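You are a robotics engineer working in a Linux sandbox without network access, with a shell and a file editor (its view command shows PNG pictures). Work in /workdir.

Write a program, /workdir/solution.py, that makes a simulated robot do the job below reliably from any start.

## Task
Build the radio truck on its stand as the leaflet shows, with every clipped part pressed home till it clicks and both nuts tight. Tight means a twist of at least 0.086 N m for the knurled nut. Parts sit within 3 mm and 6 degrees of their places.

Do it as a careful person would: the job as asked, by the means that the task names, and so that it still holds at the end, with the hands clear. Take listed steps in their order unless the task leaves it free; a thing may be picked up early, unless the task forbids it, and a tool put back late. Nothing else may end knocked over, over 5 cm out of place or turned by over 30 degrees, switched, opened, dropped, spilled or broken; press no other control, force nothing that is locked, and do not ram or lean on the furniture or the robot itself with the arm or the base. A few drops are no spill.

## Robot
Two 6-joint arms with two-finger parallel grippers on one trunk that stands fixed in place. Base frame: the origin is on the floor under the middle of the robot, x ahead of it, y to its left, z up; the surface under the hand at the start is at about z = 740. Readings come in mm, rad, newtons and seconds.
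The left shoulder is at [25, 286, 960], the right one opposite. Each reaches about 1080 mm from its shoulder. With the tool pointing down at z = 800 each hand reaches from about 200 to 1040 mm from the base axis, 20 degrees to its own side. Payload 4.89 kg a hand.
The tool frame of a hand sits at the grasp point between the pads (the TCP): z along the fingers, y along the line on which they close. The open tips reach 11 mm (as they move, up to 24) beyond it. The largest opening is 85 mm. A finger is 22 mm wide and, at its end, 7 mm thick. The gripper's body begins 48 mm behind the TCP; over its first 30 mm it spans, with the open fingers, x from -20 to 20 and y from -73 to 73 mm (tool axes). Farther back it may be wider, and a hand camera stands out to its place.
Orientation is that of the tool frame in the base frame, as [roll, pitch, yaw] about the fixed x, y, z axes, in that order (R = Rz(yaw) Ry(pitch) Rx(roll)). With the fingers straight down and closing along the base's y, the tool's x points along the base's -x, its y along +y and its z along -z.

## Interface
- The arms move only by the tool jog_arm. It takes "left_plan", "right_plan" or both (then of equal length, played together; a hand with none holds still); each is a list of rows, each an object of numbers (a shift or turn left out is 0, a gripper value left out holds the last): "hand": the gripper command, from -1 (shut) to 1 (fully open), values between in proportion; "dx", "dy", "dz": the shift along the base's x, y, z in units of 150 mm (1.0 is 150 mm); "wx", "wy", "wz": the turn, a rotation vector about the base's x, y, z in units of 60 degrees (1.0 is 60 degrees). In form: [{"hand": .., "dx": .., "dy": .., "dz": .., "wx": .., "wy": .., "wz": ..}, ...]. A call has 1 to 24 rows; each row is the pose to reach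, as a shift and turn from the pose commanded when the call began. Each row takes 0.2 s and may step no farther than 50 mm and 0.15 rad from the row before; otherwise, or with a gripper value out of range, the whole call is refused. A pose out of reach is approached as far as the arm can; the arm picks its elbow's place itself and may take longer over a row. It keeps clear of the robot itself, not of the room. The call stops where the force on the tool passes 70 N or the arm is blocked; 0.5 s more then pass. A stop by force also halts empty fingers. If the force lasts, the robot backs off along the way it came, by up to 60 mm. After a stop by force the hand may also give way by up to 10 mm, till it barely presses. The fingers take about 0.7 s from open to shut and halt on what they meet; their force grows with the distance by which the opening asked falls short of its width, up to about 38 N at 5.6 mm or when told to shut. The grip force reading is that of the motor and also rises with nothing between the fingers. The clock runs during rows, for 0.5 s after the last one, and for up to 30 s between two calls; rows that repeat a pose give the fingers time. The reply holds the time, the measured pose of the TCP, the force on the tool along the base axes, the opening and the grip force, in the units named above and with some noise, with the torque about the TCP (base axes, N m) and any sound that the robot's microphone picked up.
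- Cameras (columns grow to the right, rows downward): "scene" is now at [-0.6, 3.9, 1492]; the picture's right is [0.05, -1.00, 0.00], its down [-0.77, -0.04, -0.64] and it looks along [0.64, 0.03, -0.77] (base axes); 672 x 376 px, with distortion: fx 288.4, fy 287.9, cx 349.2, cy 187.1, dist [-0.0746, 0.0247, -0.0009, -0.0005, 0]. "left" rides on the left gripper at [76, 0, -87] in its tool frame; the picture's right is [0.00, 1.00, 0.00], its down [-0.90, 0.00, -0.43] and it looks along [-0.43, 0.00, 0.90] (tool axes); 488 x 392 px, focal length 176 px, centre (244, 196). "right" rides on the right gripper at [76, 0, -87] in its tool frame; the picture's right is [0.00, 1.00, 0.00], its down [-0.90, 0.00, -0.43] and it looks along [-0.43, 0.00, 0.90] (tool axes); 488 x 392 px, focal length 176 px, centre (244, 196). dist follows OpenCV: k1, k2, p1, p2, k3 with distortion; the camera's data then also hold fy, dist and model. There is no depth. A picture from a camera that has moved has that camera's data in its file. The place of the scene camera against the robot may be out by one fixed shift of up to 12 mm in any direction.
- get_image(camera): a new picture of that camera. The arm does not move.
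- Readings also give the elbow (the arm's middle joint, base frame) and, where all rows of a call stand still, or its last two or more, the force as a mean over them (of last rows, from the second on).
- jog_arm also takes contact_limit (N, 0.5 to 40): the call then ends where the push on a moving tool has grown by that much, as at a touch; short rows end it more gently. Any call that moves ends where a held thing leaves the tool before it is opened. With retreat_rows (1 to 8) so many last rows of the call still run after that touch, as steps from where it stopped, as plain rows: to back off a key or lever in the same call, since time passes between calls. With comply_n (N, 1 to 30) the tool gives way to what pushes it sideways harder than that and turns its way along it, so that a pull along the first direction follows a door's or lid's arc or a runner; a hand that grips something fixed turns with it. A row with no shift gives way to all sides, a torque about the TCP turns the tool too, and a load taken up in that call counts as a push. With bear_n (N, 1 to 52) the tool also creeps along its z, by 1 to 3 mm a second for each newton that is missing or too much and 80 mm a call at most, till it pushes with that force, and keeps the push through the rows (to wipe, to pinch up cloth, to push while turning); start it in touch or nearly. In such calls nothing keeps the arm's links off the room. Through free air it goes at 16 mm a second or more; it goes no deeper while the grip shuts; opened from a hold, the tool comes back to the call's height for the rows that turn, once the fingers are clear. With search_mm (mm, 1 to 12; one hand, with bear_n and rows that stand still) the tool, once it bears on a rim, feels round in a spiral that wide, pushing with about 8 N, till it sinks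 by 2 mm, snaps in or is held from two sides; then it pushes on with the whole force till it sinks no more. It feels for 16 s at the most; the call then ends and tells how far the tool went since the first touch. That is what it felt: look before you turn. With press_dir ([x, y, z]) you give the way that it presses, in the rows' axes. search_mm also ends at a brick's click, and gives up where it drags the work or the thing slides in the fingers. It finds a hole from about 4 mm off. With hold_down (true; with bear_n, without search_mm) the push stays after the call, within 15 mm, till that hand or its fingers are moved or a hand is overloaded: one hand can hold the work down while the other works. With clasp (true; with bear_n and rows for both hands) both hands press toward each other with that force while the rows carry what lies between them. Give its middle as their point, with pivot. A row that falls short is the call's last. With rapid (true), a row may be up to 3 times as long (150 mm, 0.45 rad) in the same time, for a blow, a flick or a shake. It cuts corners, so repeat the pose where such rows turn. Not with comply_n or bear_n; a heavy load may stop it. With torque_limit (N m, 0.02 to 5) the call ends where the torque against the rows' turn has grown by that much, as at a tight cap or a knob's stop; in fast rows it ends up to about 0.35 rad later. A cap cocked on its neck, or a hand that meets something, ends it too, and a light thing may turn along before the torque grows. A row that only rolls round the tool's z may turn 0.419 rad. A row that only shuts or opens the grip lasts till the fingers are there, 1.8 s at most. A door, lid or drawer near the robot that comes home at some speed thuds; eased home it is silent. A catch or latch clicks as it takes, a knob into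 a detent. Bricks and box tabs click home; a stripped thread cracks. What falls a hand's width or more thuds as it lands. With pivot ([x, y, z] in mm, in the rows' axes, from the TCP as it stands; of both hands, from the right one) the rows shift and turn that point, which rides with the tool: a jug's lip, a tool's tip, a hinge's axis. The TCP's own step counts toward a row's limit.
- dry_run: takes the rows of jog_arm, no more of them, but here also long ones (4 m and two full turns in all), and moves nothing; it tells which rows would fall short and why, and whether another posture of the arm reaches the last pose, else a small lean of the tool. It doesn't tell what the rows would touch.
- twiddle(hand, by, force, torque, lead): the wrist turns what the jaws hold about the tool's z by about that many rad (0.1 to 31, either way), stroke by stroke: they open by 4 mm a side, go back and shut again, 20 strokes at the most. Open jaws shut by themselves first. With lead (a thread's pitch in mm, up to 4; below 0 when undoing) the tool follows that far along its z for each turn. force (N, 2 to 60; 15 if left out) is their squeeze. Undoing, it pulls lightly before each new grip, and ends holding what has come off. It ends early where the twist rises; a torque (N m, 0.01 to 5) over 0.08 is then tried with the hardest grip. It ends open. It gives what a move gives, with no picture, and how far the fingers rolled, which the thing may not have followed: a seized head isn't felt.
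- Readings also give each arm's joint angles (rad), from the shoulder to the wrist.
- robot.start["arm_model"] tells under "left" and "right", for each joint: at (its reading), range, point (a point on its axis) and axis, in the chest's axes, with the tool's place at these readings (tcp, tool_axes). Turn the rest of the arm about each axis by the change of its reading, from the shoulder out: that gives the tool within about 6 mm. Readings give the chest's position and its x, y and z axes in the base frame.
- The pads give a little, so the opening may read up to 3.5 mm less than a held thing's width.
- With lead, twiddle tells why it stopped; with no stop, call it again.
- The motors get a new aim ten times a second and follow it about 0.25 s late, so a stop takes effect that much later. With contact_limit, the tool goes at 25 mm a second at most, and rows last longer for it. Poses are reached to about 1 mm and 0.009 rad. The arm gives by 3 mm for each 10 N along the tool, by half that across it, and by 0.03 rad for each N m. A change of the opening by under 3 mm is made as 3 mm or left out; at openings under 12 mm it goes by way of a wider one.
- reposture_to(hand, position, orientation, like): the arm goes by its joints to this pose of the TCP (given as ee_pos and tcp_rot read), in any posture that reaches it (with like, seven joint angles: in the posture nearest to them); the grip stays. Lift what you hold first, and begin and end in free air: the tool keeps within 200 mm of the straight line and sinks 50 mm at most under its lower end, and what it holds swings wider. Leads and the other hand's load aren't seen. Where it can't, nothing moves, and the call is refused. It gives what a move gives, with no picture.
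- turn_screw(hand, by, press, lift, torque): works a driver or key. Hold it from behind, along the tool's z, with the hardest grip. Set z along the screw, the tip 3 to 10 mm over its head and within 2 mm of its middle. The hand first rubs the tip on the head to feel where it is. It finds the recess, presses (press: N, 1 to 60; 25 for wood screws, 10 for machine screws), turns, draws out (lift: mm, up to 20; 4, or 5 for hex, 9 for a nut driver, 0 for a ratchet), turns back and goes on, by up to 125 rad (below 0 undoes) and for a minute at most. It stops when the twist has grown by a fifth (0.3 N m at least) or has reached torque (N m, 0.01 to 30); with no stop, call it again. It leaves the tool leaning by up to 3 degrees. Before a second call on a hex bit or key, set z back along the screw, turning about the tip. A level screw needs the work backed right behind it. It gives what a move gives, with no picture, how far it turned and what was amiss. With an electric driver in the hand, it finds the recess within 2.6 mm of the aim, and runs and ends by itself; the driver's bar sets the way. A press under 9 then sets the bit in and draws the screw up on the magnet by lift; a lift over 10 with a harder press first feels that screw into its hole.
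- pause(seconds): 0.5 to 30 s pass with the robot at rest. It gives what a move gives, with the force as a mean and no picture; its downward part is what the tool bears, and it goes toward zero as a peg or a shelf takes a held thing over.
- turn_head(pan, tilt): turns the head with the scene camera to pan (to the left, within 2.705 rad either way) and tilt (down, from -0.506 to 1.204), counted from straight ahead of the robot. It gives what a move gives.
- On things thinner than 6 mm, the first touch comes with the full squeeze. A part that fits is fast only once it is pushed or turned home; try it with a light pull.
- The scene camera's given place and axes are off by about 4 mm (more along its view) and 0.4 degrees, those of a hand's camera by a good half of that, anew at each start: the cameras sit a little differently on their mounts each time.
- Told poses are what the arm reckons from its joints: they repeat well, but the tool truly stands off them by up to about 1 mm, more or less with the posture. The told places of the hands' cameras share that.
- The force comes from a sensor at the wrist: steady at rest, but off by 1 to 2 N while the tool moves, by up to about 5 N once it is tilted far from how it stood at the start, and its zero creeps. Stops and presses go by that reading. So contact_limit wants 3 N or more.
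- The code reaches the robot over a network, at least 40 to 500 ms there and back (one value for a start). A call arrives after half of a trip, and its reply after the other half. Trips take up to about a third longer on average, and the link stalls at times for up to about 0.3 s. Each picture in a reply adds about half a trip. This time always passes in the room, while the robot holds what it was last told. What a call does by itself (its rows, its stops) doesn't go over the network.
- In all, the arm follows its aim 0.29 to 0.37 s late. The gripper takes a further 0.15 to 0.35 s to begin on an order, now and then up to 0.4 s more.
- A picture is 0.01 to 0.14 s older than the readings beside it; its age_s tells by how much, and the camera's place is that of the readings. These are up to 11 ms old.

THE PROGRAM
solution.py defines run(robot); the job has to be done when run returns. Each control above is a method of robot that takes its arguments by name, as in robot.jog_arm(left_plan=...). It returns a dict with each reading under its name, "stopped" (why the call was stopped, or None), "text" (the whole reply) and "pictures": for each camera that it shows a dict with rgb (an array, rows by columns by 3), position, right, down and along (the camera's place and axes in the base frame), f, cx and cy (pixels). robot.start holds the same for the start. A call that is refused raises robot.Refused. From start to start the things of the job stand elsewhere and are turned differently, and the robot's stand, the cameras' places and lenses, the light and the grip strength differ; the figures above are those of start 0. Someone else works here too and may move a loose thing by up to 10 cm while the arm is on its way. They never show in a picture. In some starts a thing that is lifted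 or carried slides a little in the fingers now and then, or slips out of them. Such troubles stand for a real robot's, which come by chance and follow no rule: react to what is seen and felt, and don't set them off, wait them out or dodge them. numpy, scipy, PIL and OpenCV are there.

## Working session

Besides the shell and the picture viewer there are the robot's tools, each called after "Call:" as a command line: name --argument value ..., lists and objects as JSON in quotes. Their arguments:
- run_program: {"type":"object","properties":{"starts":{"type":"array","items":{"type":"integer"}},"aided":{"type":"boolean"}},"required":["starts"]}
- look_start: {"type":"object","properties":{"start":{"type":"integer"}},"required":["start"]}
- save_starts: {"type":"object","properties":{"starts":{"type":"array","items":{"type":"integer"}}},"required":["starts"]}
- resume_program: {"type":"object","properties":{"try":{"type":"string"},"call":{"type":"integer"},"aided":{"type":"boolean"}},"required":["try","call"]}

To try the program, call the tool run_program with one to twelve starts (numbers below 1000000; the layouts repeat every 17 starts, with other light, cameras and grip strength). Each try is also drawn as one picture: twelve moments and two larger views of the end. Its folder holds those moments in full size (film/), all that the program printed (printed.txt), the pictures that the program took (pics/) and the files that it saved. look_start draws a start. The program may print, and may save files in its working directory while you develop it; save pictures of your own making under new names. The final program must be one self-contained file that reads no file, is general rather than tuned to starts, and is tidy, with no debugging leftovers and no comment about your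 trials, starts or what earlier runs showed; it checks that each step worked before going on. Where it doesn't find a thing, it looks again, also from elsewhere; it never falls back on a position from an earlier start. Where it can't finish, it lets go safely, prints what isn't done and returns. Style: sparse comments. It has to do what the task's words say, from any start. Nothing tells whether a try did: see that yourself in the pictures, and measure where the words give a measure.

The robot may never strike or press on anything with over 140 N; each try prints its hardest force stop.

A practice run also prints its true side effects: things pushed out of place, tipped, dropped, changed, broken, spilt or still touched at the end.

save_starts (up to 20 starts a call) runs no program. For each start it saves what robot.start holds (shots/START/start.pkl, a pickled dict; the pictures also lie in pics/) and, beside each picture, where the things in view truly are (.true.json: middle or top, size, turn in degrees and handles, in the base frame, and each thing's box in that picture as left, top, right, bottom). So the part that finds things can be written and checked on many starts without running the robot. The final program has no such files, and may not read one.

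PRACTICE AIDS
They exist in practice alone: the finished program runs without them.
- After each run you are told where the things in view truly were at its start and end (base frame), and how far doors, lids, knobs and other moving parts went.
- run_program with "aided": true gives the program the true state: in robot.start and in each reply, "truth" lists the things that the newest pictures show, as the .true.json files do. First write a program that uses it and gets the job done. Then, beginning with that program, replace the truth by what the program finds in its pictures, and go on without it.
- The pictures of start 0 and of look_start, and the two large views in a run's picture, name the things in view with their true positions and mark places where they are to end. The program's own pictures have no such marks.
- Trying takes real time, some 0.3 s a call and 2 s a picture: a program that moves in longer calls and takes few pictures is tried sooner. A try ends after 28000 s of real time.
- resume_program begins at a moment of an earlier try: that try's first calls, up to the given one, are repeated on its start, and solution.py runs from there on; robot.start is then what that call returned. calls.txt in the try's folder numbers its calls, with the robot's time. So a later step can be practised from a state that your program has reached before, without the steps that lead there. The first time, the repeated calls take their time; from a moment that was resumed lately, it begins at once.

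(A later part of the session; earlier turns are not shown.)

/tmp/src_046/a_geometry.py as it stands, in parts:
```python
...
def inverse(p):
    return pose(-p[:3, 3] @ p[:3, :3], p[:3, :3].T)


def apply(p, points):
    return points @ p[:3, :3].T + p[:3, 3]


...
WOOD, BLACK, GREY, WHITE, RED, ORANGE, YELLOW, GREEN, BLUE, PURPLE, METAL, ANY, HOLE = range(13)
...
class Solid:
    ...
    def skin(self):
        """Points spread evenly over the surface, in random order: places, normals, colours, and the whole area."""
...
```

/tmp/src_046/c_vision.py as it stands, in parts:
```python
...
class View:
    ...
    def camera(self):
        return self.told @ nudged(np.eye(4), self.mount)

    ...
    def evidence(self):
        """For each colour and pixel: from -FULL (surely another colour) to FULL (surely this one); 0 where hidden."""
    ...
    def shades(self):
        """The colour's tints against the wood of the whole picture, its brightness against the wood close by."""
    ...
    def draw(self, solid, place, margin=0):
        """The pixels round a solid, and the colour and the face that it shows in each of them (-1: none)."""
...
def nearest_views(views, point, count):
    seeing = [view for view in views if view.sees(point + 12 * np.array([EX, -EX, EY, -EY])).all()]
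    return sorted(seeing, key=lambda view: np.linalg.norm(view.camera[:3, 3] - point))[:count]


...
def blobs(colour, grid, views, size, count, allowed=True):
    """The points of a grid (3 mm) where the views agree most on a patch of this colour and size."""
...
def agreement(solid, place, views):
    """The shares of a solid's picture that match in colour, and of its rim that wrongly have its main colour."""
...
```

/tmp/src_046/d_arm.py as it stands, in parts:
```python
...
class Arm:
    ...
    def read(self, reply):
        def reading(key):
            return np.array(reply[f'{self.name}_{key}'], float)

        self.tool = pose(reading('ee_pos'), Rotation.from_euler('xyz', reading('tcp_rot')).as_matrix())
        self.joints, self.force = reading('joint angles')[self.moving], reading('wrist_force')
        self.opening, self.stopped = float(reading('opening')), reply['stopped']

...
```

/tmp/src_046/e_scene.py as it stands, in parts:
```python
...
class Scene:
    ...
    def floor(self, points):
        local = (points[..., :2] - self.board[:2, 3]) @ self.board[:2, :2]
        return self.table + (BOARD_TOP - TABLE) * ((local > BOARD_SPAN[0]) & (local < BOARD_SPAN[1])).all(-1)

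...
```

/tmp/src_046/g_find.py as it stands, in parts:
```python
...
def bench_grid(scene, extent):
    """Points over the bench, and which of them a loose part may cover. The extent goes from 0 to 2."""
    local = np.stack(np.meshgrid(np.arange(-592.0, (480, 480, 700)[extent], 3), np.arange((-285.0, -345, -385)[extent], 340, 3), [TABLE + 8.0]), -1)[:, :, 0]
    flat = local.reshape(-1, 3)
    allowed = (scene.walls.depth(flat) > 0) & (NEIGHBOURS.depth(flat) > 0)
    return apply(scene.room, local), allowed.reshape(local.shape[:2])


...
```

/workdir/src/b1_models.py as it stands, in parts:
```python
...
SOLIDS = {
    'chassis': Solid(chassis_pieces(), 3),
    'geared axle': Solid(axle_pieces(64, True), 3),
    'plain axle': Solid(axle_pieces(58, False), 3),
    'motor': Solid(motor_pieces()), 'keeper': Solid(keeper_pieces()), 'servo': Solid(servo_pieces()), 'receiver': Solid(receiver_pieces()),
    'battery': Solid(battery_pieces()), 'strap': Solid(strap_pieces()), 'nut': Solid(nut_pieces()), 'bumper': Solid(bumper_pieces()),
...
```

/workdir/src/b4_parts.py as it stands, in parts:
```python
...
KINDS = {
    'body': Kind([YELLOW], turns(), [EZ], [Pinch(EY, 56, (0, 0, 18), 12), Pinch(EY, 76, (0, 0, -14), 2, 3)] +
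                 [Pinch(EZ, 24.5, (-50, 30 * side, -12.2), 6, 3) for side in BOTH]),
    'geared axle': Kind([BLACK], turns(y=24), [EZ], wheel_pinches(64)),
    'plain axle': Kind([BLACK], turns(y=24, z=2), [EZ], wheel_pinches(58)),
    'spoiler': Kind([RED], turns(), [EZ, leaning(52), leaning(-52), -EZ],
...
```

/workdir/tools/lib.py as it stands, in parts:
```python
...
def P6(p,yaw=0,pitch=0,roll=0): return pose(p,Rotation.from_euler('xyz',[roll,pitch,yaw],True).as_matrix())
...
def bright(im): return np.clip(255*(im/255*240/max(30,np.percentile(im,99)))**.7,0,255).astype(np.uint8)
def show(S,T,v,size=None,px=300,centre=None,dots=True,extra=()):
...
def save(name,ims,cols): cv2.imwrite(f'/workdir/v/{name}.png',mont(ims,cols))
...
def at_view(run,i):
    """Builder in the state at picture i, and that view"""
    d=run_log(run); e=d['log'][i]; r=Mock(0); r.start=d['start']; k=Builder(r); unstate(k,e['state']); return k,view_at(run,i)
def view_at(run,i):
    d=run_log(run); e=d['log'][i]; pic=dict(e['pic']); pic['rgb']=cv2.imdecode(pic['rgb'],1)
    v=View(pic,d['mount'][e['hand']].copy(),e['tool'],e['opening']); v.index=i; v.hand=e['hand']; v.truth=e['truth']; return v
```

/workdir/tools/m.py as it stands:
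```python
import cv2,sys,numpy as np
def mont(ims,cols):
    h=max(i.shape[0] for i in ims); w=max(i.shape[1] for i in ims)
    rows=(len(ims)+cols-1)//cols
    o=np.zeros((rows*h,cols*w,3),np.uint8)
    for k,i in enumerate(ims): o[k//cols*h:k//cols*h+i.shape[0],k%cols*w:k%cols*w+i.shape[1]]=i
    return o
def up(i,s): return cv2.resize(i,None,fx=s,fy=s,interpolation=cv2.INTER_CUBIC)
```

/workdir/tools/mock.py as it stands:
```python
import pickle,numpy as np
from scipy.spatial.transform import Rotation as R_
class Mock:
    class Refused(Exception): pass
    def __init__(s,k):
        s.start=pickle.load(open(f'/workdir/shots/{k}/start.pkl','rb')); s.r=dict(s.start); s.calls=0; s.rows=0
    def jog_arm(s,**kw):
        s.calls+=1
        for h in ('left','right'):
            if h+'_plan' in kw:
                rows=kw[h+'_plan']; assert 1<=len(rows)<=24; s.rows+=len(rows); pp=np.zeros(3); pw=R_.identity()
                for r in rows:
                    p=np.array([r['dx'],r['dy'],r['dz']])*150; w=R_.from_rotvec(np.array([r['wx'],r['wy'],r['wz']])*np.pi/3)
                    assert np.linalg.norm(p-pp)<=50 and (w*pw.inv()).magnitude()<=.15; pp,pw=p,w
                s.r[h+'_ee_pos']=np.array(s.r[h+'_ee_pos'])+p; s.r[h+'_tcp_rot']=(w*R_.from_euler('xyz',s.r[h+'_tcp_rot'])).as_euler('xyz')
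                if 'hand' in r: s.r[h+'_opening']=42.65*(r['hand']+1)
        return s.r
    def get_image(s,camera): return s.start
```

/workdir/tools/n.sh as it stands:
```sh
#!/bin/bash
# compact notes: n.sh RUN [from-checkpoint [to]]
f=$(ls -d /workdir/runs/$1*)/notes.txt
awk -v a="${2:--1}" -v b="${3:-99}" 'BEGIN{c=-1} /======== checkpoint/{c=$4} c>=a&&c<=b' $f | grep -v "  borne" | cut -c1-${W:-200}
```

```bash
cd /workdir; cat tools/lib.py; W=260 tools/n.sh 047_start212 0 11 | grep -v "borne\|touch\|truck \[" | head -90
```

```text
import sys,pickle,glob,time,os; sys.path.insert(0,'/workdir/tools')
from m import *
for f in sorted(glob.glob('/workdir/src/[a-y]*.py')): exec(compile(open(f).read(),f,'exec'))
def note(*a): pass
np.set_printoptions(precision=2,suppress=True,linewidth=170)
def P6(p,yaw=0,pitch=0,roll=0): return pose(p,Rotation.from_euler('xyz',[roll,pitch,yaw],True).as_matrix())
def fmt(T): return f"{T[:3,3].round(1)} {Rotation.from_matrix(T[:3,:3]).as_euler('xyz',True).round(1)}"
def bright(im): return np.clip(255*(im/255*240/max(30,np.percentile(im,99)))**.7,0,255).astype(np.uint8)
def show(S,T,v,size=None,px=300,centre=None,dots=True,extra=()):
    size=size or S.radius*2.4; c=apply(T,S.middle if centre is None else np.array(centre,float)); o=v.camera[:3,3]; d=c-o; r=np.linalg.norm(d); d/=r
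    ex=unit(np.cross(d,EZ)); ey=np.cross(d,ex)
    uu,vv=np.meshgrid(np.arange(px),np.arange(px))
    m=v.project(c+(ex*(uu[...,None]-px/2)+ey*(vv[...,None]-px/2))*size/px).astype(np.float32)
    im=bright(cv2.remap(v.rgb[...,::-1],m,None,cv2.INTER_CUBIC))
    for (s,t),col in zip(([(S,T)] if dots else [])+list(extra),[(255,255,0)]+[(255,0,255)]*30):
        P=apply(t,s.outline(apply(inverse(t),o),.2)[0])-o
        q=np.c_[P@ex,P@ey]/(P@d)[:,None]*r*px/size+px/2
        for a in q[(abs(q)<5000).all(1)]: cv2.circle(im,(int(a[0]*16),int(a[1]*16)),16,col,-1,cv2.LINE_AA,4)
    return im
def overlay(v,items,sc=2):
    im=up(bright(v.rgb[...,::-1]),sc)
    for s,t in items:
        P=apply(t,s.outline(apply(inverse(t),v.camera[:3,3]),.2)[0]); P=P[apply(inverse(v.camera),P)[:,2]>20]; q=(v.project(P)+.5)*sc-.5
        for a in q[(abs(q)<5000).all(1)]: cv2.circle(im,(int(a[0]*16),int(a[1]*16)),10,(255,255,0),-1,cv2.LINE_AA,4)
    return im
def tool_of(s,h): return pose(s[h+'_ee_pos'],Rotation.from_euler('xyz',s[h+'_tcp_rot']).as_matrix())
def save(name,ims,cols): cv2.imwrite(f'/workdir/v/{name}.png',mont(ims,cols))
def load(path):
    d=pickle.load(open(path if path.endswith('.pkl') else path+'/log.pkl','rb')); return d
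def views_of(d,idx,mounts):
    out=[]
    for i in idx:
        e=d['log'][i]; v=View(e['pic'],mounts[e['hand']],e['tool'],e['opening']); v.index=i; out.append(v)
    return out
def ortho(views,T,xr,yr,z,sc=6,grid=10):
    X,Y=np.meshgrid(np.arange(xr[0],xr[1],1/sc),np.arange(yr[1],yr[0],-1/sc)); P=apply(T,np.stack([X,Y,np.full_like(X,z)],-1))
    tot=0;w=1e-6
    for v in views:
        q=v.project(P).astype(np.float32); im=cv2.remap(v.rgb[...,::-1].astype(np.float32),q,None,cv2.INTER_CUBIC); f=cv2.remap(v.free,q,None,cv2.INTER_NEAREST)[...,None]*(100/np.linalg.norm(P-v.camera[:3,3],axis=-1,keepdims=True))**3
        tot=tot+np.log(im.clip(0)+10)*f; w=w+f
    im=tot/w; im=im-cv2.GaussianBlur(im,(0,0),15*sc).mean(2,keepdims=True); im=np.clip(140+170*im,0,255).astype(np.uint8)
    for x in range(-(-xr[0]//grid)*grid,xr[1],grid):
        cv2.putText(im,str(x),(int((x-xr[0])*sc)-8,10),0,.35,(0,0,255),1)
        for y in range(-(-yr[0]//grid)*grid,yr[1],grid): cv2.circle(im,(int((x-xr[0])*sc),int((yr[1]-y)*sc)),1,(0,0,255),-1)
    for y in range(-(-yr[0]//grid)*grid,yr[1],grid): cv2.putText(im,str(y),(0,int((yr[1]-y)*sc)+3),0,.35,(0,0,255),1)
    return im
exec(open('/workdir/dev/rec.py').read().replace("NOTES = open('notes.txt', 'w')","").split("class Proxy")[0].replace("def note","def _note"))
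exec('def _t'+open('/workdir/dev/rec.py').read().split('def _t')[1])
from mock import Mock
@functools.cache
def run_log(run): return load(glob.glob(f'/workdir/runs/{run}')[0])
def at_view(run,i):
    """Builder in the state at picture i, and that view"""
    d=run_log(run); e=d['log'][i]; r=Mock(0); r.start=d['start']; k=Builder(r); unstate(k,e['state']); return k,view_at(run,i)
def view_at(run,i):
    d=run_log(run); e=d['log'][i]; pic=dict(e['pic']); pic['rgb']=cv2.imdecode(pic['rgb'],1)
    v=View(pic,d['mount'][e['hand']].copy(),e['tool'],e['opening']); v.index=i; v.hand=e['hand']; v.truth=e['truth']; return v
[100] ======== checkpoint 0 motor cpu 74
[109] examine motor [32, 33, 34] [-413.4 127.2 -14.8] [-0. -0. 167.5] s0.57 m0.65 moved 0.6
[109] -- mount motor left [5. 0. 17.4] [180. 0. 180.] 42 6.0
[113] hover 35 [-0. 0.1 -0. 0. -0. 0.2] s0.60 l83 [0.6 0. ]
[116] gripped 41.6 42 [-0.4 0. 0.3] [-0.6 -0.3 0. ]
[121] held 36 motor [-0.1 -0. 0.9 -0.1 -0.1 0.1] s0.51 l102 [0.7 0.9] first 0.00
[137] > jog_arm {'contact_limit': 4}  | heard: snap
[137] fingertips [0.3 0.2 -0.1] [-0.3 0.1 1.7]
[139] ======== checkpoint 1 geared axle cpu 83
[149] examine strap [37, 38, 39] [-113.8 85.7 -26.9] [-0. -0. -103.5] s0.67 m0.58 moved 1.3
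[149] rival geared axle s0.23 m-0.42 l607 59.8
[149] rival plain axle s0.21 m-0.53 l517 54.7
[149] -- lay open strap left [0. 0. 29.] [180. 0. 0.] 7 1.5
[153] hover 40 [0.1 0.1 -0.1 0. 0. 0. ] s0.75 l116 [0.8 0. ]
[156] gripped 7.9 7 [-0.7 0. 0.4] [0. -0.3 -0.3]
[160] held 41 strap [-0.3 0. 0.9 -0.1 -0.4 0.3] s0.63 l78 [0.8 0. ] first 0.00
[162] put [264. -54. -26.5] [0. 0. 150.] [0.3 -0.6 -0.4] [-0.2 -0.5 -0.1]
[174] examine geared axle [42, 43, 44] [-559.5 -100.7 -11.2] [-0. -0. -159.5] s0.49 m0.59 moved 1.1
[174] rival plain axle s0.37 m0.41 l848 -4.3
[174] -- mount geared axle left [0. 51.6 40.1] [180. 0. 180.] 24.700000000000003 3.8
[178] hover 45 [0. -0.9 0. 0. -0. 0.1] s0.50 l317 [0.7 0. ]
[181] gripped 23.9 24.700000000000003 [-0. -0. 0.1] [-0.6 -1.5 -1.6]
[184] > jog_arm {} stopped in row 13 (left hand): the held thing left the tool | 
[184] !! TROUBLE the geared axle has slipped in the fingers
[279] standing aerial 0.47
[279] SURVEY 46 75 [('aerial', [255, 17, 36]), ('body', [398, 152, 4]), ('geared axle', [-312, -141, -4]), ('plain axle', [-310, 92, 4]), ('spoiler', [316, -157, -11]), ('battery', [-168, -46, -17]), ('keeper', [-181, -144, -21]), ('keeper', [-321, 198, -30]),
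[288] examine geared axle [76, 77, 78] [-311.6 -141.3 -2.7] [-7.6 0. 149.9] s0.54 m0.62 moved 1.4
[288] rival plain axle s0.40 m0.51 l770 -4.2
[288] -- mount geared axle left [0. 51.6 40.1] [180. 0. 180.] 24.700000000000003 2.2
[293] hover 79 [0.2 -0.3 0.3 -0. -0. 0.1] s0.51 l316 [0.7 0. ]
[296] gripped 23.9 24.700000000000003 [-0.5 0. -0.3] [0.1 0.2 0.8]
[301] held 80 geared axle [1.2 -0.1 7.3 -0.3 0.9 0.2] s0.48 l271 [0.8 0.1] SLID 0.23
[307] seated geared axle 81 [0.4 -0. 0.1 -0.9 -0.8 0.4] s0.52 l264 set()
[307] ======== checkpoint 2 plain axle cpu 127
[319] examine bumper [82, 83, 84] [26.5 -76.6 -19. ] [0. 0. 62.3] s0.55 m0.63 moved 1.8
[319] -- lay open bumper right [0. 0. 16.5] [180. 0. 0.] 58 1.4
[323] hover 85 [0. 0.4 -0.1 0. -0. 0. ] s0.46 l93 [1. 0.]
[326] gripped 58.0 58 [-1. 0. -0.3] [-0.7 0.7 0. ]
[330] held 86 bumper [-1.2 0. 2.2 0. 3.4 0.1] s0.78 l99 [0.8 0.1] first 0.02
[332] put [24. -186. -32.5] [0. 0. -90.] [0.1 -0.2 -1.1] [-0.8 0. 0.3]
[346] examine plain axle [87, 88, 89] [-309.8 91.7 3. ] [-0. -0. 179.8] s0.51 m0.61 moved 1.1
[346] -- mount plain axle left [0. -48.6 40.4] [180. 0. 180.] 18.700000000000003 2.2
[350] hover 90 [-0.5 0.2 0.2 0. 0. 0.2] s0.50 l290 [0.6 0.1]
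[353] gripped 18.0 18.700000000000003 [0.5 -0. 0.1] [-0.1 0.2 0.1]
[358] held 91 plain axle [0.4 0.1 -0.5 -0.3 -1.2 -0.3] s0.51 l257 [0.7 0.2] first 0.00
[364] seated plain axle 92 [1.5 -0.1 0.3 -1.6 0.7 -0.3] s0.57 l251 set()
[364] ======== checkpoint 3 keeper cpu 139
[374] examine keeper [93, 94, 95] [-181.6 -144.1 -22.4] [-14.4 1.2 -165.9] s0.68 m0.89 moved 1.4
[374] rival battery s0.42 m0.49 l221 -8.2
[374] -- mount keeper left [0. 0. 27.6] [180. 0. 180.] 32 2.2
[379] hover 96 [-0.5 -0.2 -0.1 0. 0. 0.1] s0.67 l130 [0.9 0. ]
[382] gripped 32.0 32 [0.1 0. 0.1] [0.3 -0.1 0.3]
[386] held 97 keeper [-0.1 0. -0.2 -0.2 1. 0.3] s0.58 l103 [0.4 0.1] first 0.00
[391] > jog_arm {'bear_n': 17}  | heard: snap
[394] ======== checkpoint 4 keeper cpu 144
[404] examine keeper [98, 99, 100] [-320.2 198.1 -31.3] [1. -57.1 -87.4] s0.59 m0.86 moved 0.9
[404] rival battery s0.40 m0.16 l255 -8.4
[404] -- lay open keeper left [9. 0. 10.7] [180. 37.5 0. ] 69 7.0
[407] hover 101 [0.1 -0. -0.1 0. -0. 0.2] s0.73 l152 [0.9 0. ]
[410] gripped 68.8 69 [-0.2 0. -0.1] [-1.1 -0.2 -0.9]
[414] held 102 keeper [-0.7 -0. 1.1 0.1 -3.2 -0.2] s0.50 l164 [0.6 0.1] first 0.04
[416] put [-360. -42. -15.] [0. -2.1 -90. ] [0.4 -0.2 -0.4] [0.9 -0.3 0.7]
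[428] examine keeper [103, 104, 105] [-359.2 -44. -15.4] [0. -0. -90.2] s0.65 m0.93 moved 2.2
[428] rival battery s0.39 m0.24 l246 -5.5
[428] -- mount keeper left [0. 0. 27.6] [180. 0. 180.] 32 1.7
[432] hover 106 [-0.1 0. -0.1 0. 0. 0.2] s0.70 l130 [0.9 0. ]
[435] gripped 32.0 32 [-0.5 0. 0. ] [0.1 -0.2 -0.1]
[439] held 107 keeper [0.3 -0. -0.7 -0.2 -2.4 0.6] s0.56 l100 [0.3 0.1] first 0.00
[444] > jog_arm {'bear_n': 17}  | heard: snap
[447] ======== checkpoint 5 receiver cpu 157
[457] examine receiver [108, 109, 110] [-294.3 -174.7 -32.8] [0. 0. 102.8] s0.58 m0.80 moved 0.3
[457] -- mount receiver left [0. 0. 27.8] [180. 0. 180.] 16 5.6
[461] hover 111 [0.3 -0.6 -0. 0. -0. 0.2] s0.65 l91 [0.8 0.1]
[464] gripped 16.0 16 [-0.7 0. 0.1] [-0.3 0.1 0.3]
[467] > jog_arm {} stopped in row 4 (left hand): the held thing left the tool | 
[467] !! TROUBLE the receiver has slipped in the fingers
[562] standing aerial 0.52
[562] SURVEY 112 141 [('aerial', [255, 17, 36]), ('body', [399, 153, 4]), ('spoiler', [315, -159, -11]), ('battery', [-168, -46, -17]), ('bumper', [169, 97, -18]), ('bumper', [303, -142, -17]), ('servo', [-77, -147, -28]), ('receiver', [-343, -176, -32]), ('st
[571] examine receiver [142, 143, 144] [-342.4 -176.3 -32.8] [-90. -0. -27.1] s0.45 m0.89 moved 1.2
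[571] -- lay open receiver left [0. -21.3 8.8] [180. 67.5 -90. ] 26 8.0
[575] hover 145 [-0.1 0.1 0. -0. -0. -0. ] s0.70 l34 [0.9 0.1]
[578] gripped 25.9 26 [-0.3 0. -0.4] [-1.8 -1. -1.3]
[581] > jog_arm {} stopped in row 14 (left hand): the held thing left the tool | heard: thud
[581] !! TROUBLE the receiver has slipped in the fingers
[674] standing aerial 0.57
[674] SURVEY 146 175 [('aerial', [255, 17, 36]), ('body', [399, 153, 4]), ('spoiler', [316, -156, -8]), ('battery', [-169, -47, -16]), ('bumper', [170, 97, -18]), ('bumper', [322, -169, -24]), ('servo', [-77, -147, -28]), ('receiver', [-511, -68, -32]), ('stra
[683] examine receiver [176, 177, 178] [-511.9 -67.7 -32.7] [-90. 0. -46.] s0.40 m0.89 moved 0.7
[683] -- lay open receiver left [0. -21.7 12.5] [180. 60. -90.] 26 8.6
[687] hover 179 [-0.1 -0.7 -0. 0. 0. -0.1] s0.58 l37 [1. 0.1]
[690] gripped 25.9 26 [0. 0. -0.2] [-2.4 -1.6 -1.3]
```

```bash
cd /workdir; cat src/c_vision.py | sed -n 1,290p
```

```text
# ---------------------------------------------------------------- pictures

# Mean, spread and correlations of log red/green, log green/blue and log brightness, counted from those of the wood.
PALETTE = {
    WOOD: ((0.01, -0.01, -0.05), (0.04, 0.05, 0.25), (0.38, -0.14, -0.18)),
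    BLACK: ((-0.12, -0.3, -0.71), (0.05, 0.09, 0.36), (0.73, -0.4, -0.41)),
    GREY: ((-0.15, -0.34, 0.02), (0.05, 0.08, 0.41), (0.75, 0, 0)),
    WHITE: ((-0.13, -0.27, 0.37), (0.04, 0.09, 0.32), (0.71, -0.38, -0.39)),
    RED: ((0.75, -0.14, -0.39), (0.22, 0.15, 0.45), (0.45, -0.62, -0.72)),
    ORANGE: ((0.4, 0.4, -0.22), (0.08, 0.16, 0.39), (0.76, -0.65, -0.62)),
    YELLOW: ((0.07, 0.7, -0.21), (0.06, 0.36, 0.38), (0.46, -0.57, -0.12)),
    GREEN: ((-0.6, 0.18, -0.5), (0.18, 0.13, 0.4), (0, -0.31, -0.71)),
    BLUE: ((-0.56, -0.71, -0.16), (0.16, 0.16, 0.33), (0.77, 0, -0.09)),
    PURPLE: ((0.15, -0.9, -0.14), (0.08, 0.2, 0.33), (-0.59, -0.31, -0.28)),
}
FULL = 100
CAMERA = shift(76, 0, -87) @ turn(EZ, 90) @ turn(EX, -25.5)


def sample(image, pixels):
    flat = pixels.astype(np.float32).reshape(-1, 2)
    padded = np.resize(flat, (-(-len(flat) // 1024), 1024, 2))
    values = cv2.remap(image, padded, None, cv2.INTER_LINEAR)
    return values.reshape((-1,) + image.shape[2:])[:len(flat)].reshape(pixels.shape[:-1] + image.shape[2:])


class View:
    """A picture of a hand's camera. The mount is that camera's error of place, shared by all its views."""

    def __init__(self, picture, mount, tool, opening):
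        axes = Rotation.from_matrix(np.stack([picture['right'], picture['down'], picture['along']], 1)).as_matrix()
        self.told = pose(tool[:3, 3], axes @ CAMERA[:3, :3].T) @ CAMERA
        self.mount, self.tool = mount, tool
        self.focal, self.centre = picture['f'], np.array([picture['cx'], picture['cy']]) - 0.5
        self.rgb = np.asarray(picture['rgb'])
        covered = np.zeros(self.rgb.shape[:2], np.uint8)
        for points, _ in gripper(round(opening)).pieces[:-3]:
            shape = cv2.convexHull((self.project(apply(tool, points)).clip(-999, 999) * 16).astype(np.int32))
            cv2.fillConvexPoly(covered, shape, 1, shift=4)
        covered[[0, -1]] = covered[:, [0, -1]] = 1
        self.free = 1 - cv2.dilate(covered, np.ones((3, 3), np.uint8))

    @property
    def camera(self):
        return self.told @ nudged(np.eye(4), self.mount)

    def tones(self):
        return cv2.GaussianBlur(np.sqrt(self.rgb.astype(np.float32) + 6), (0, 0), 0.6)

    def pixels(self, local):
        return self.centre + self.focal * local[..., :2] / np.maximum(local[..., 2:], 1e-3)

    def project(self, points):
        return self.pixels(apply(inverse(self.camera), points))

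    def cells(self, pixels):
        height, width = self.free.shape
        return (pixels[..., 1] + 0.5).clip(0, height - 1).astype(int) * width + (pixels[..., 0] + 0.5).clip(0, width - 1).astype(int)

    def sees(self, points):
        return self.free.ravel()[self.cells(self.project(points))] > 0

    def evidence(self):
        """For each colour and pixel: from -FULL (surely another colour) to FULL (surely this one); 0 where hidden."""
        shades = self.shades()
        odds = np.zeros((len(PALETTE), shades.shape[1]), np.float32)
        for colour, (mean, spread, (a, b, c)) in PALETTE.items():
            root = np.linalg.inv(np.linalg.cholesky(np.outer(spread, spread) * [[1, a, b], [a, 1, c], [b, c, 1]])).astype(np.float32)
            squares = ((root @ (shades - np.float32(mean)[:, None])) ** 2).sum(0)
            odds[colour] = (1 + squares / 8) ** -5.5 * np.prod(root.diagonal())
        rest = odds[WOOD] + 0.01 * odds[1:].sum(0) + 0.1
        evidence = (odds - rest) / (odds + rest)
        evidence[BLACK] = 2 * odds[BLACK] / (odds[BLACK] + rest + 0.1 * odds[WHITE]) - 1
        return (np.vstack([evidence, evidence[GREY].clip(-0.3), 0 * rest, 0 * rest]) * self.free.ravel() * FULL).astype(np.int8)

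    def shades(self):
        """The colour's tints against the wood of the whole picture, its brightness against the wood close by."""
        logs = np.log(cv2.GaussianBlur(self.rgb.astype(np.float32), (0, 0), 0.7) + 8).transpose(2, 0, 1)
        shades = np.stack([logs[0] - logs[1], logs[1] - logs[2], logs.mean(0)])
        wooden = (abs(shades[0] - 0.15) < 0.2) & (abs(shades[1] - 0.4) < 0.25) & (shades[2] > 3.6) & (self.free > 0)
        shades -= np.float32(np.median(shades[:, wooden], axis=1) if wooden.sum() > 500 else (0.14, 0.35, 4.8))[:, None, None]
        wooden = ((abs(shades[0]) < 0.1) & (abs(shades[1]) < 0.13) & (self.free > 0)).astype(np.float32)
        sums = cv2.resize(np.dstack([wooden * shades[2], wooden]), None, fx=1 / 8, fy=1 / 8, interpolation=cv2.INTER_AREA)
        sums = cv2.GaussianBlur(sums, (0, 0), 1.2) + 0.05 * cv2.GaussianBlur(sums, (0, 0), 5)
        shades[2] -= cv2.resize(sums[..., 0] / (sums[..., 1] + 1e-3), self.free.shape[::-1])
        return shades.reshape(3, -1)

    def draw(self, solid, place, margin=0):
        """The pixels round a solid, and the colour and the face that it shows in each of them (-1: none)."""
        relative = inverse(place) @ self.camera
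        corners = self.project(apply(place, solid.corners))
        low = np.floor(corners.min(0) - margin).clip(0, self.free.shape[::-1]).astype(int)
        high = np.ceil(corners.max(0) + margin + 1).clip(0, self.free.shape[::-1]).astype(int)
        pixels = np.stack(np.meshgrid(np.arange(low[0], high[0]), np.arange(low[1], high[1])), -1)
        rays = np.c_[(pixels.reshape(-1, 2) - self.centre) / self.focal, np.ones(pixels.size // 2)]
        faces = solid.cast(relative[:3, 3], rays @ relative[:3, :3].T)[1].reshape(pixels.shape[:2])
        return self.cells(pixels), np.where(faces < 0, -1, solid.colours[faces]), faces

    def explain(self, solid, place):
        """Takes a known thing out of the colour evidence."""
        cells, colours, _ = self.draw(solid, place, 2)
        if cells.size:
            matched = (colours >= 0) & (self.evidence[colours, cells] > -FULL / 2)
            self.evidence[:, cells[cv2.dilate(matched.astype(np.uint8), np.ones((3, 3), np.uint8)) > 0]] = 0


def nearest_views(views, point, count):
    seeing = [view for view in views if view.sees(point + 12 * np.array([EX, -EX, EY, -EY])).all()]
    return sorted(seeing, key=lambda view: np.linalg.norm(view.camera[:3, 3] - point))[:count]


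# ---------------------------------------------------------------- finding a pose by its colours

def likeness(solid, axes, places, views, count):
    """For many poses at once: the area (mm2) that has the right colour less the area that has not."""
    points, normals, colours = (values[:count] for values in solid.skin[:3])
    total = np.zeros(len(axes))
    for view in views:
        camera = view.camera
        turned = (camera[:3, :3].T @ axes).astype(np.float32)
        moved = ((places - camera[:3, 3]) @ camera[:3, :3]).astype(np.float32)
        local = points @ turned.transpose(0, 2, 1) + moved[:, None]
        facing = -np.einsum('hij,hi->hj', turned, moved) @ normals.T - (normals * points).sum(1)
        matches = view.evidence[colours, view.cells(view.pixels(local))]
        total += (facing.clip(0) * matches).sum(1) / np.linalg.norm(moved, axis=1)
    return total * solid.skin[3] / (len(points) * FULL * len(views))


def settle(solid, axes, places, floor):
    """Lowers or raises the poses till they rest on the floor."""
    points = solid.skin[0][:120] @ axes.transpose(0, 2, 1) + places[:, None]
    return places + np.outer((floor(points) - points[..., 2]).max(1), EZ)


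def climb(solid, axes, places, views, spread, floor=None, rounds=10):
    """Improves each pose by random steps that shrink; the spread gives their first size (mm, rad)."""
    tries = 48
    for size in np.geomspace(1, 0.2, rounds):
        steps = RANDOM.normal(size=(len(axes), tries, 6)) * spread * size
        steps[:, 0] = 0
        turned = rotation(steps[..., 3:].reshape(-1, 3)) @ axes.repeat(tries, 0)
        moved = (places + axes @ solid.middle).repeat(tries, 0) + steps[..., :3].reshape(-1, 3) - turned @ solid.middle
        scores = likeness(solid, turned, settle(solid, turned, moved, floor) if floor else moved, views, 160).reshape(-1, tries)
        step = np.take_along_axis(steps, np.argsort(-scores, 1)[:, :5, None], 1).mean(1)
        middles, axes = places + axes @ solid.middle + step[:, :3], rotation(step[:, 3:]) @ axes
        places = middles - axes @ solid.middle
        places = settle(solid, axes, places, floor) if floor else places
    return axes, places, likeness(solid, axes, places, views, 500)


def search(solid, colour, ups, point, views, floor, tries=500, lean=1.0):
    """The best pose for each side that may lie upward, of a solid that covers this point; best first."""
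    flat = np.array([swing(up, EZ) for up in ups]).repeat(tries, 0)
    axes = rotation(RANDOM.normal(size=(len(flat), 3)) * (0.12, 0.12, 0) * lean) @ rotation(np.outer(RANDOM.uniform(0, 2 * np.pi, len(flat)), EZ)) @ flat
    anchors = RANDOM.choice(solid.skin[0][solid.skin[2] == colour], len(flat))
    anchors += RANDOM.uniform(size=(len(flat), 1)) ** 2 * (solid.middle - anchors)
    places = settle(solid, axes, point - np.einsum('hij,hj->hi', axes, anchors), floor)
    scores = likeness(solid, axes, places, views, 60).reshape(len(ups), tries)
    seeds = (np.argsort(-scores, 1)[:, :2] + tries * np.arange(len(ups))[:, None]).ravel()
    stride, twist = 1 + solid.radius / 20, min(0.25, 0.05 + 4 / solid.radius)
    axes, places, scores = climb(solid, axes[seeds], places[seeds], views, (stride, stride, 0, twist * lean, twist * lean, twist), floor)
    return [(scores[i], pose(places[i], axes[i])) for i in np.argsort(-scores)]


def blobs(colour, grid, views, size, count, allowed=True):
    """The points of a grid (3 mm) where the views agree most on a patch of this colour and size."""
    total, weight = np.zeros(grid.shape[:2], np.float32), np.full(grid.shape[:2], 0.2, np.float32)
    for view in views:
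        local = apply(inverse(view.camera), grid).astype(np.float32)
        cells = view.cells(view.pixels(local))
        nearness = view.free.ravel()[cells] * (9e4 / (local ** 2).sum(-1)).clip(0, 2) ** 2
        total, weight = total + nearness * view.evidence[colour, cells] / FULL, weight + nearness
    agreed = (total / weight + 0.5).clip(0)
    agreed = (cv2.GaussianBlur(agreed, (0, 0), size / 9) - 0.8 * cv2.GaussianBlur(agreed, (0, 0), size / 3)) * allowed
    width = 2 * int(size / 3) + 1
    peaks = np.argwhere((agreed == cv2.dilate(agreed, np.ones((width, width), np.uint8))) & (agreed > 0.08))
    return [grid[i, j] for i, j in sorted(peaks, key=lambda peak: -agreed[tuple(peak)])[:count]]


def agreement(solid, place, views):
    """The shares of a solid's picture that match in colour, and of its rim that wrongly have its main colour."""
    inside, outside = [], []
    for view in views:
        cells, colours, _ = view.draw(solid, place, 4)
        if (colours >= 0).any():
            shown = (view.free.ravel()[cells] > 0)
            away = cv2.distanceTransform((colours < 0).astype(np.uint8), cv2.DIST_L2, 3)
            inside.append(view.evidence[colours, cells][shown & (colours >= 0) & (colours < ANY)])
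            outside.append(view.evidence[np.bincount(colours[colours >= 0]).argmax(), cells][shown & (away > 1.5) & (away < 4)])
    inside, outside = np.concatenate(inside + [[0]]), np.concatenate(outside + [[0]])
    return float(inside.mean() / FULL), float(outside.clip(0).mean() / FULL)


def holes_seen(solid, place, views, dark):
    """From -1 to 1: whether the holes and slots that should show are so much darker than the face round them."""
    total = 0.0
    for view in views:
        cells, colours, faces = view.draw(solid, place)
        holes = (colours == HOLE) & (view.free.ravel()[cells] > 0)
        if holes.any():
            level = solid.planes[faces, :3] @ solid.planes[np.bincount(faces[holes]).argmax(), :3] > 0.9
            around = (cv2.dilate(holes.astype(np.uint8), np.ones((5, 5), np.uint8)) > 0) & (colours >= 0) & level & ~holes
            shades = np.log(view.tones.reshape(-1, 3)[cells]).mean(2) * 2
            contrast = shades[around].mean() - shades[holes].mean() if around.any() else dark
            total += min(holes.sum() / 10, 1) * np.clip(contrast / dark - 1, -1, 1)
    return total / len(views)


# ---------------------------------------------------------------- refining a pose by its edges

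Edges = collections.namedtuple('Edges', 'points local slope offset weight length strength')
Fit = collections.namedtuple('Fit', 'place support length')


def find_edges(solid, place, view, reach, screens=()):
    """Looks across each edge of the solid, within reach pixels, for the edge in the picture."""
    relative = inverse(view.camera) @ place
    points, across, length, _ = solid.outline(inverse(relative)[:3, 3], 0.3)
    local = apply(relative, points)
    pixels = view.pixels(local)
    normal = (view.pixels(apply(relative, points + across * 0.1)) - pixels) / 0.1
    length, normal = np.minimum(length * np.linalg.norm(normal, axis=1) / 3, 1), unit(normal)
    shown = local[:, 2] > 20
    for side in (-reach, 0, reach) if solid is not PADS else ():
        shown &= view.free.ravel()[view.cells(pixels + side * normal)] > 0
    for screen, screen_place in screens:
        eye = apply(inverse(screen_place), view.camera[:3, 3])
        shown[shown] = screen.cast(eye, apply(inverse(screen_place) @ place, points[shown]) - eye)[0] > 0.99
    if shown.sum() < 3:
        return None
    points, local, pixels, normal, length = (values[shown] for values in (points, local, pixels, normal, length))
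    steps = np.arange(-reach - 1, reach + 1.01, 0.5)
    lines = pixels[:, None] + normal[:, None] * steps[:, None]
    profile = sum(sample(view.tones, lines + normal[:, None, ::-1] * (side, -side)) for side in (-0.8, 0, 0.8)) / 3
    contrast, steps = np.linalg.norm(profile[:, 2:] - profile[:, :-2], axis=2), steps[1:-1]
    peaks = (contrast[:, 1:-1] >= contrast[:, 2:]) & (contrast[:, 1:-1] > contrast[:, :-2])
    rows, common, width = np.arange(len(points)), np.zeros(len(points)), min(reach, 3)
    if reach > width:
        # From far off, the edges first vote on a shift that they have in common.
        shifts = np.array([(u, v) for u in steps for v in steps if np.hypot(u, v) <= reach - 1])
        votes = length @ np.sqrt(contrast)[rows[:, None], np.rint(2 * (normal @ shifts.T - steps[0])).astype(int)]
        common, width = normal @ shifts[votes.argmax()], 2
    best = (peaks * contrast[:, 1:-1] * np.exp(-((steps[1:-1] - common[:, None]) / width) ** 2)).argmax(1)
    before, peak, after = (contrast[rows, best + k] for k in range(3))
    strength = peaks[rows, best] * np.minimum(peak / 1.2, 1) ** 2
    offset = (steps[best + 1] + 0.25 * (before - after) / np.minimum(before - 2 * peak + after, -1e-6)) * peaks[rows, best]
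    slope = np.c_[normal, -(normal * local[:, :2]).sum(1) / local[:, 2]] * view.focal / local[:, 2:]
    return Edges(points, local, slope, offset, strength * length / (1 + (3 * (offset - common) / width) ** 2), length, strength)


def refine(solid, place, views, spread=(20, 20, 20, 0.5, 0.5, 0.5), reaches=(4, 3, 3, 2, 2, 1.5), screens=(), calibrate=False,
           expected=None, frame=np.eye(3)):
    """The pose that lays the solid's edges on those in the views, and the share of them that then coincide, and their length.

    The spread tells how far (mm, rad; along the frame's axes) it may lie from the expected pose. To calibrate
    is to fit the mount of the views' camera as well, helped by the open fingers.
    """
    expected = place if expected is None else expected
    axes = np.kron(np.eye(2), frame)
    prior = np.zeros((12, 12))
    prior[:6, :6] = axes @ np.diag(np.array(spread, float) ** -2) @ axes.T
    prior[6:, 6:] = np.diag(np.repeat((3, 0.008) if calibrate else (1e-6, 1e-6), 3) ** -2)
    for reach in reaches:
        matrix, vector = prior.copy(), -prior @ np.r_[difference(place, expected), views[0].mount * calibrate]
        found = [(view, edges) for view in views if (edges := find_edges(solid, place, view, reach, screens))]
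        for view, edges in found:
            slope = edges.slope @ view.camera[:3, :3].T
            rows = np.c_[slope, np.cross(edges.points @ place[:3, :3].T, slope), -edges.slope, -np.cross(edges.local, edges.slope)]
            normal, pull = (rows.T * edges.weight) @ rows, (rows.T * edges.weight) @ edges.offset
            # Each view may itself be out of place by a fraction of a millimetre.
            give = normal[:, :3] @ np.linalg.inv(normal[:3, :3] + np.eye(3) / 0.25 ** 2)
            matrix, vector = matrix + normal - give @ normal[:3], vector + pull - give @ pull[:3]
        for view in views if calibrate else ():
            edges = find_edges(PADS, view.told @ inverse(CAMERA), view, reach)
            rows = -np.c_[edges.slope, np.cross(edges.local, edges.slope)]
            matrix[6:, 6:] += (rows.T * edges.weight) @ rows / len(views)
            vector[6:] += (rows.T * edges.weight) @ edges.offset / len(views)
        step = np.linalg.solve(matrix, vector)
        place = nudged(place, step[:6])
        views[0].mount += step[6:] * calibrate
    length = sum(edges.length.sum() for _, edges in found) + 1e-6
    return Fit(place, sum(edges.length * np.sqrt(edges.strength) @ np.exp(-edges.offset ** 2) for _, edges in found) / length, length)
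```

```bash
cd /workdir; cat > /tmp/d212.py <<'E'
exec(open('/workdir/tools/lib.py').read())
run='047_start212*'
k,_=at_view(run,141); sc=k.scene
views=[view_at(run,i) for i in range(112,142)]
p=apply(sc.room,np.array([24,-186,-32.]))
near=nearest_views(views,p,6)
print([v.index for v in near],[round(np.linalg.norm(v.camera[:3,3]-p)) for v in near])
T=sc.room@P6((24,-186,-32.5),-90)
save('a',[show(SOLIDS['bumper'],T,v,dots=False,size=200) for v in near]+[cv2.resize(bright(v.rgb[...,::-1]),(300,300)) for v in near],6)
print(KINDS['bumper'].colours)
grid,allowed=bench_grid(sc,1)
solid=SOLIDS['bumper']
colour=KINDS['bumper'].colours[0]; side=np.sort(solid.high - solid.low)[0]
size = min(np.ptp(solid.skin[0][solid.skin[2] == colour], axis=0).min().clip(11), 30)
grid[..., 2] = sc.floor(grid) + min(side, 60) - min(size, side) / 2
print([apply(inverse(sc.room),b).round() for b in blobs(colour,grid,views,size,20,allowed)])
print(agreement(solid,T,near[:4]))
E
tools/py /tmp/d212.py
```

```text
[131, 118, 133, 113, 116, 128] [283, 292, 293, 293, 305, 313]
[5]
[array([185.,  96., -18.]), array([152.,  99., -18.]), array([  35., -177.,  -32.]), array([  -4., -345.,  -32.]), array([  14., -342.,  -32.]), array([ 479., -276.,  -32.]), array([ 296., -114.,  -18.]), array([ 428., -282.,  -32.]), array([ 479., -315.,  -32.])]
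(-0.41493975903614455, 0.0)
```

View /workdir/v/a.png

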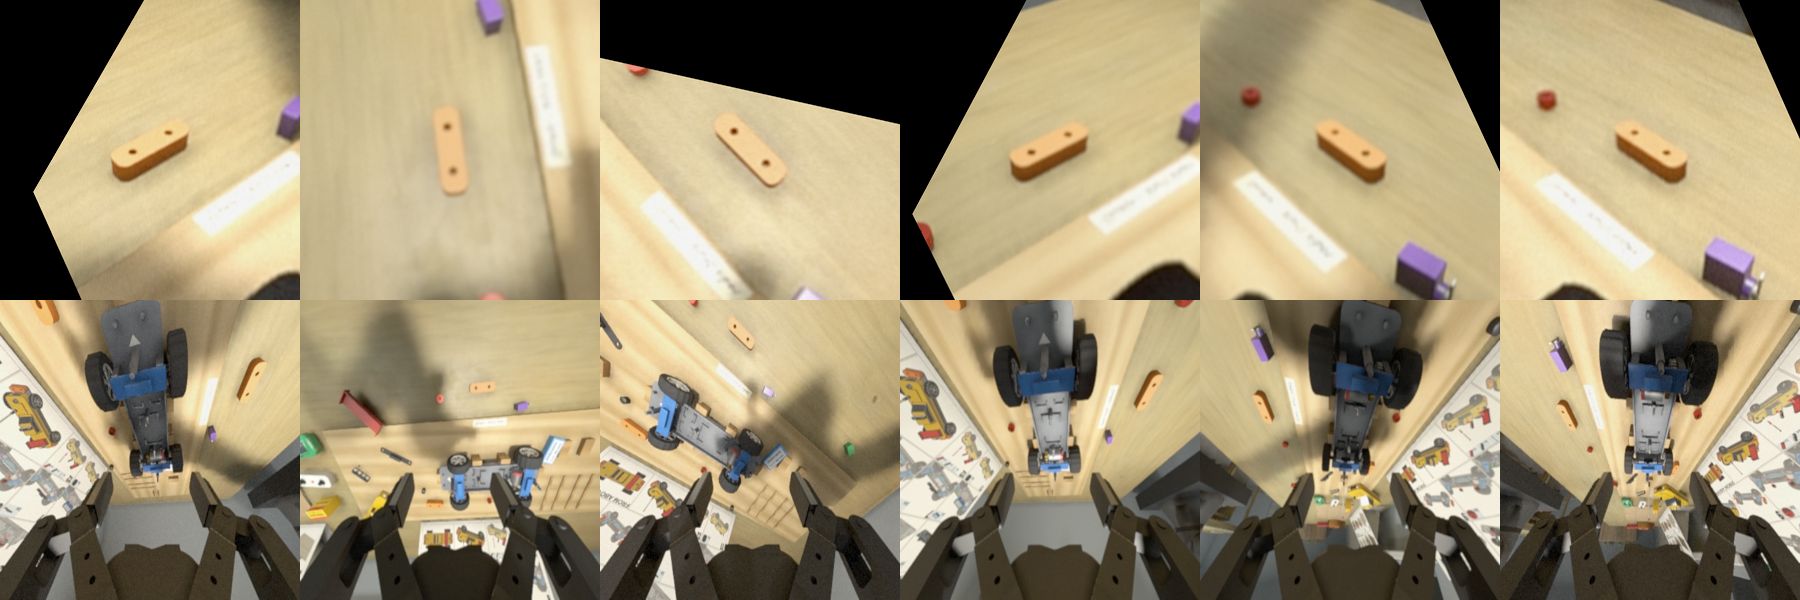

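```bash
cd /workdir; cat >> /tmp/d212.py <<'E'
for v in near+[view_at(run,i) for i in (82,83,84,85)]:
    TT=T if v.index>100 else sc.room@P6((26.5,-76.6,-19),62.3)
    cells,colours,faces=v.draw(solid,TT)
    m=cv2.erode((colours==ORANGE).astype(np.uint8),np.ones((3,3)))>0
    top=m&(solid.planes[faces,2]>0.9)
    sh=v.shades()
    rgb=v.rgb.reshape(-1,3)
    print(v.index,top.sum(),np.median(rgb[cells[top]],0),np.median(sh[:,cells[top]],1),np.median(v.evidence[ORANGE,cells[top]]), 'wood',np.median(v.rgb.reshape(-1,3)[cells[colours<0]],0))
E
tools/py /tmp/d212.py | tail -10; cat src/b4_parts.py
```

```text
131 635 [255. 211. 127.] [0.  0.1 0. ] -99.0 wood [228. 200. 135.]
118 360 [244. 185. 116.] [0.1 0.1 0.1] -78.0 wood [198. 167. 117.]
133 639 [255. 206. 134.] [0.1 0.  0. ] -99.0 wood [214. 189. 138.]
113 505 [238. 176. 103.] [0.1 0.1 0.1] -69.0 wood [188. 166. 111.]
116 342 [254. 186. 106.] [0.2 0.1 0.1] -10.5 wood [194. 173. 115.]
128 280 [255. 201. 123.] [0.1 0.1 0.1] -99.0 wood [213. 187. 128.]
82 549 [253. 181. 103.] [0.2 0.1 0.1] 27.0 wood [198. 166. 111.]
83 544 [97. 53. 18.] [ 0.4  0.5 -0.4] 97.0 wood [109.  87.  55.]
84 512 [102.  57.  25.] [ 0.4  0.3 -0.1] 97.0 wood [75. 50. 30.]
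85 895 [71. 37.  9.] [ 0.5  0.6 -0.5] 97.0 wood [49. 33. 15.]


# ---------------------------------------------------------------- how each kind of part may lie, and where it is taken

# A part looks the same after any of its turns; its ups are the directions in it that may point up at rest.
Kind = collections.namedtuple('Kind', 'colours turns ups pinches')
# The jaws close along the axis to the width; the fingertips go about so deep past the point. One with a cost is for moving only.
Pinch = collections.namedtuple('Pinch', 'axis width point depth cost', defaults=(0,))


def leaning(degrees):
    return np.cos(np.radians(degrees)) * EZ + np.sin(np.radians(degrees)) * EX


def turns(x=1, y=1, z=1):
    return np.array([turn(EX, 360 * i / x) @ turn(EY, 360 * j / y) @ turn(EZ, 360 * k / z) for i, j, k in np.ndindex(x, y, z)])


def wheel_pinches(outer):
    return [pinch for side in BOTH for pinch in (Pinch(EY, outer - 39.3, (0, side * (outer + 39.3) / 2, 20), 4), Pinch(EX, 59, (0, side * (outer - 9), 0), 6, 3))]


KINDS = {
    'body': Kind([YELLOW], turns(), [EZ], [Pinch(EY, 56, (0, 0, 18), 12), Pinch(EY, 76, (0, 0, -14), 2, 3)] +
                 [Pinch(EZ, 24.5, (-50, 30 * side, -12.2), 6, 3) for side in BOTH]),
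    'geared axle': Kind([BLACK], turns(y=24), [EZ], wheel_pinches(64)),
    'plain axle': Kind([BLACK], turns(y=24, z=2), [EZ], wheel_pinches(58)),
    'spoiler': Kind([RED], turns(), [EZ, leaning(52), leaning(-52), -EZ],
                    [Pinch(EX, 30, (0, 0, 24), 8), Pinch(EY, 46, (0, 0, 10), 5, 1)] + [Pinch(EY, 2, (0, 45 * side, 28), 2, 1) for side in BOTH]),
    'battery': Kind([BLUE], turns(z=2), [EZ, EY, -EZ], [Pinch(EY, 32, (0, 0, 3), 6), Pinch(EX, 62, (0, 0, 0), 3, 3), Pinch(EZ, 18, (0, 0, 0), 3, 3)]),
    'keeper': Kind([BLUE], turns(z=2), [EZ, leaning(57), leaning(126), -EZ],
                   [Pinch(EY, 32, (0, 0, 7), 3), Pinch(EX, 10, (0, 0, 7), 3, 1), Pinch(EY, 69, (0, 0, -1), 4, 2)]),
    'bumper': Kind([ORANGE], turns(x=2, z=2), [EZ, EX], [Pinch(EY, 58, (0, 0, 2), 5), Pinch(EX, 17, (0, 0, 2), 5), Pinch(EZ, 16, (0, 0, 0), 3, 2)]),
    'servo': Kind([PURPLE], turns(), [EZ, EY, -EY, EX, -EX],
                  [Pinch(EY, 12, (0, 0, -1), 7), Pinch(EX, 23, (0, 0, -3), 2, 1), Pinch(EZ, 29.7, (0, 0, 0), 3, 4)]),
    'receiver': Kind([GREEN], turns(z=2), [EZ, EY, EX, -EZ],
                     [Pinch(EY, 16, (0, 0, 2), 2.7), Pinch(EX, 26, (0, 0, 0), 1, 2), Pinch(EZ, 16, (0, 0, 0), 1, 2)]),
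    'motor': Kind([METAL, YELLOW], turns(y=24), [EZ, EY, -EY], [Pinch(EY, 42, (0, 0, 0), 5), Pinch(EX, 24, (0, -3, 0), 6, 2)]),
    'strap': Kind([BLACK], turns(z=2), [EZ, unit(EY - 0.35 * EZ), -EZ],
                  [Pinch(EY, 7, (0, 0, 8), 3.5), Pinch(EX, 32, (0, 0, 8), 2, 3), Pinch(EY, 14, (30, 0, 1.5), 5, 3), Pinch(EZ, 13, (0, 0, 6.5), 2, 3)]),
    'lamp bar': Kind([BLACK], turns(x=2), [EZ, EX, -EX],
                     [Pinch(EY, 50, (0, 0, 1), 4), Pinch(EX, 12, (0.5, 0, 1), 4, 3), Pinch(EZ, 12, (0, 0, 0), 3, 2)]),
    'nut': Kind([RED], turns(z=24), [EZ, EX, -EZ], [Pinch(EY, 15.4, (0, 0, 2), 3), Pinch(EZ, 12.4, (0, 0, 0), 3, 4)]),
    'stopper': Kind([BLACK], turns(z=24), [EZ, EX], [Pinch(EY, 13.4, (0, 0, 2), 5), Pinch(EZ, 12.8, (0, 0, -0.2), 3, 4)]),
    'aerial': Kind([BLACK], turns(z=24), [EX], [Pinch(EY, 8.2, (0, 0, 23), 5)]),
}
AERIAL_HOLDER = shift(255.5, 17.3, -26)

# The leaflet's order: the part, its place on the chassis, how far it slides down into its seat, how far above the seat
# it may rest before it is pressed, and the force (N) with which a clipped part is pressed while it is still held.
@dataclasses.dataclass(eq=False)
class Step:
    kind: str
    seat: np.ndarray
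    entry: float
    catch: float
    force: int = 0


DECK = 44.0
STEPS = [
    Step('motor', shift(-68, 0.7, 13), 14, 3.5, 26),
    Step('geared axle', shift(-87.7, 0, 13.5), 18, 4),
    Step('plain axle', shift(85.3, 0, 13.5), 18, 4),
    Step('keeper', shift(-88, 0, 27.7), 13, 3.5, 26),
    Step('keeper', shift(85, 0, 27.7), 13, 3.5, 26),
    Step('receiver', shift(55, 15, 8), 6, 2.2, 20),
    Step('servo', shift(55, -15.7, 15), 6, 3, 20),
    Step('battery', shift(-8, 0, 9), 8, 2),
    Step('strap', shift(-8, 0, 18), 16, 3),
    Step('nut', shift(-47, 0, 27.5), 9, 2.5),
    Step('nut', shift(31, 0, 27.5), 9, 2.5),
    Step('bumper', shift(-129, 0, 8), 10, 4, 20),
    Step('bumper', shift(129, 0, 8), 10, 4, 20),
    Step('body', shift(0, 0, DECK), 30, 3),
    Step('stopper', shift(-106, 0, DECK + 6.7), 10, 4.5, 11),
    Step('stopper', shift(104, 0, DECK + 6.7), 10, 4.5, 11),
    Step('aerial', shift(66, 27, DECK - 2), 12, 6, 20),
    Step('lamp bar', shift(4, 0, DECK + 35), 8, 4, 20),
    Step('spoiler', shift(-76, 0, DECK), 8, 4, 20),
]
```

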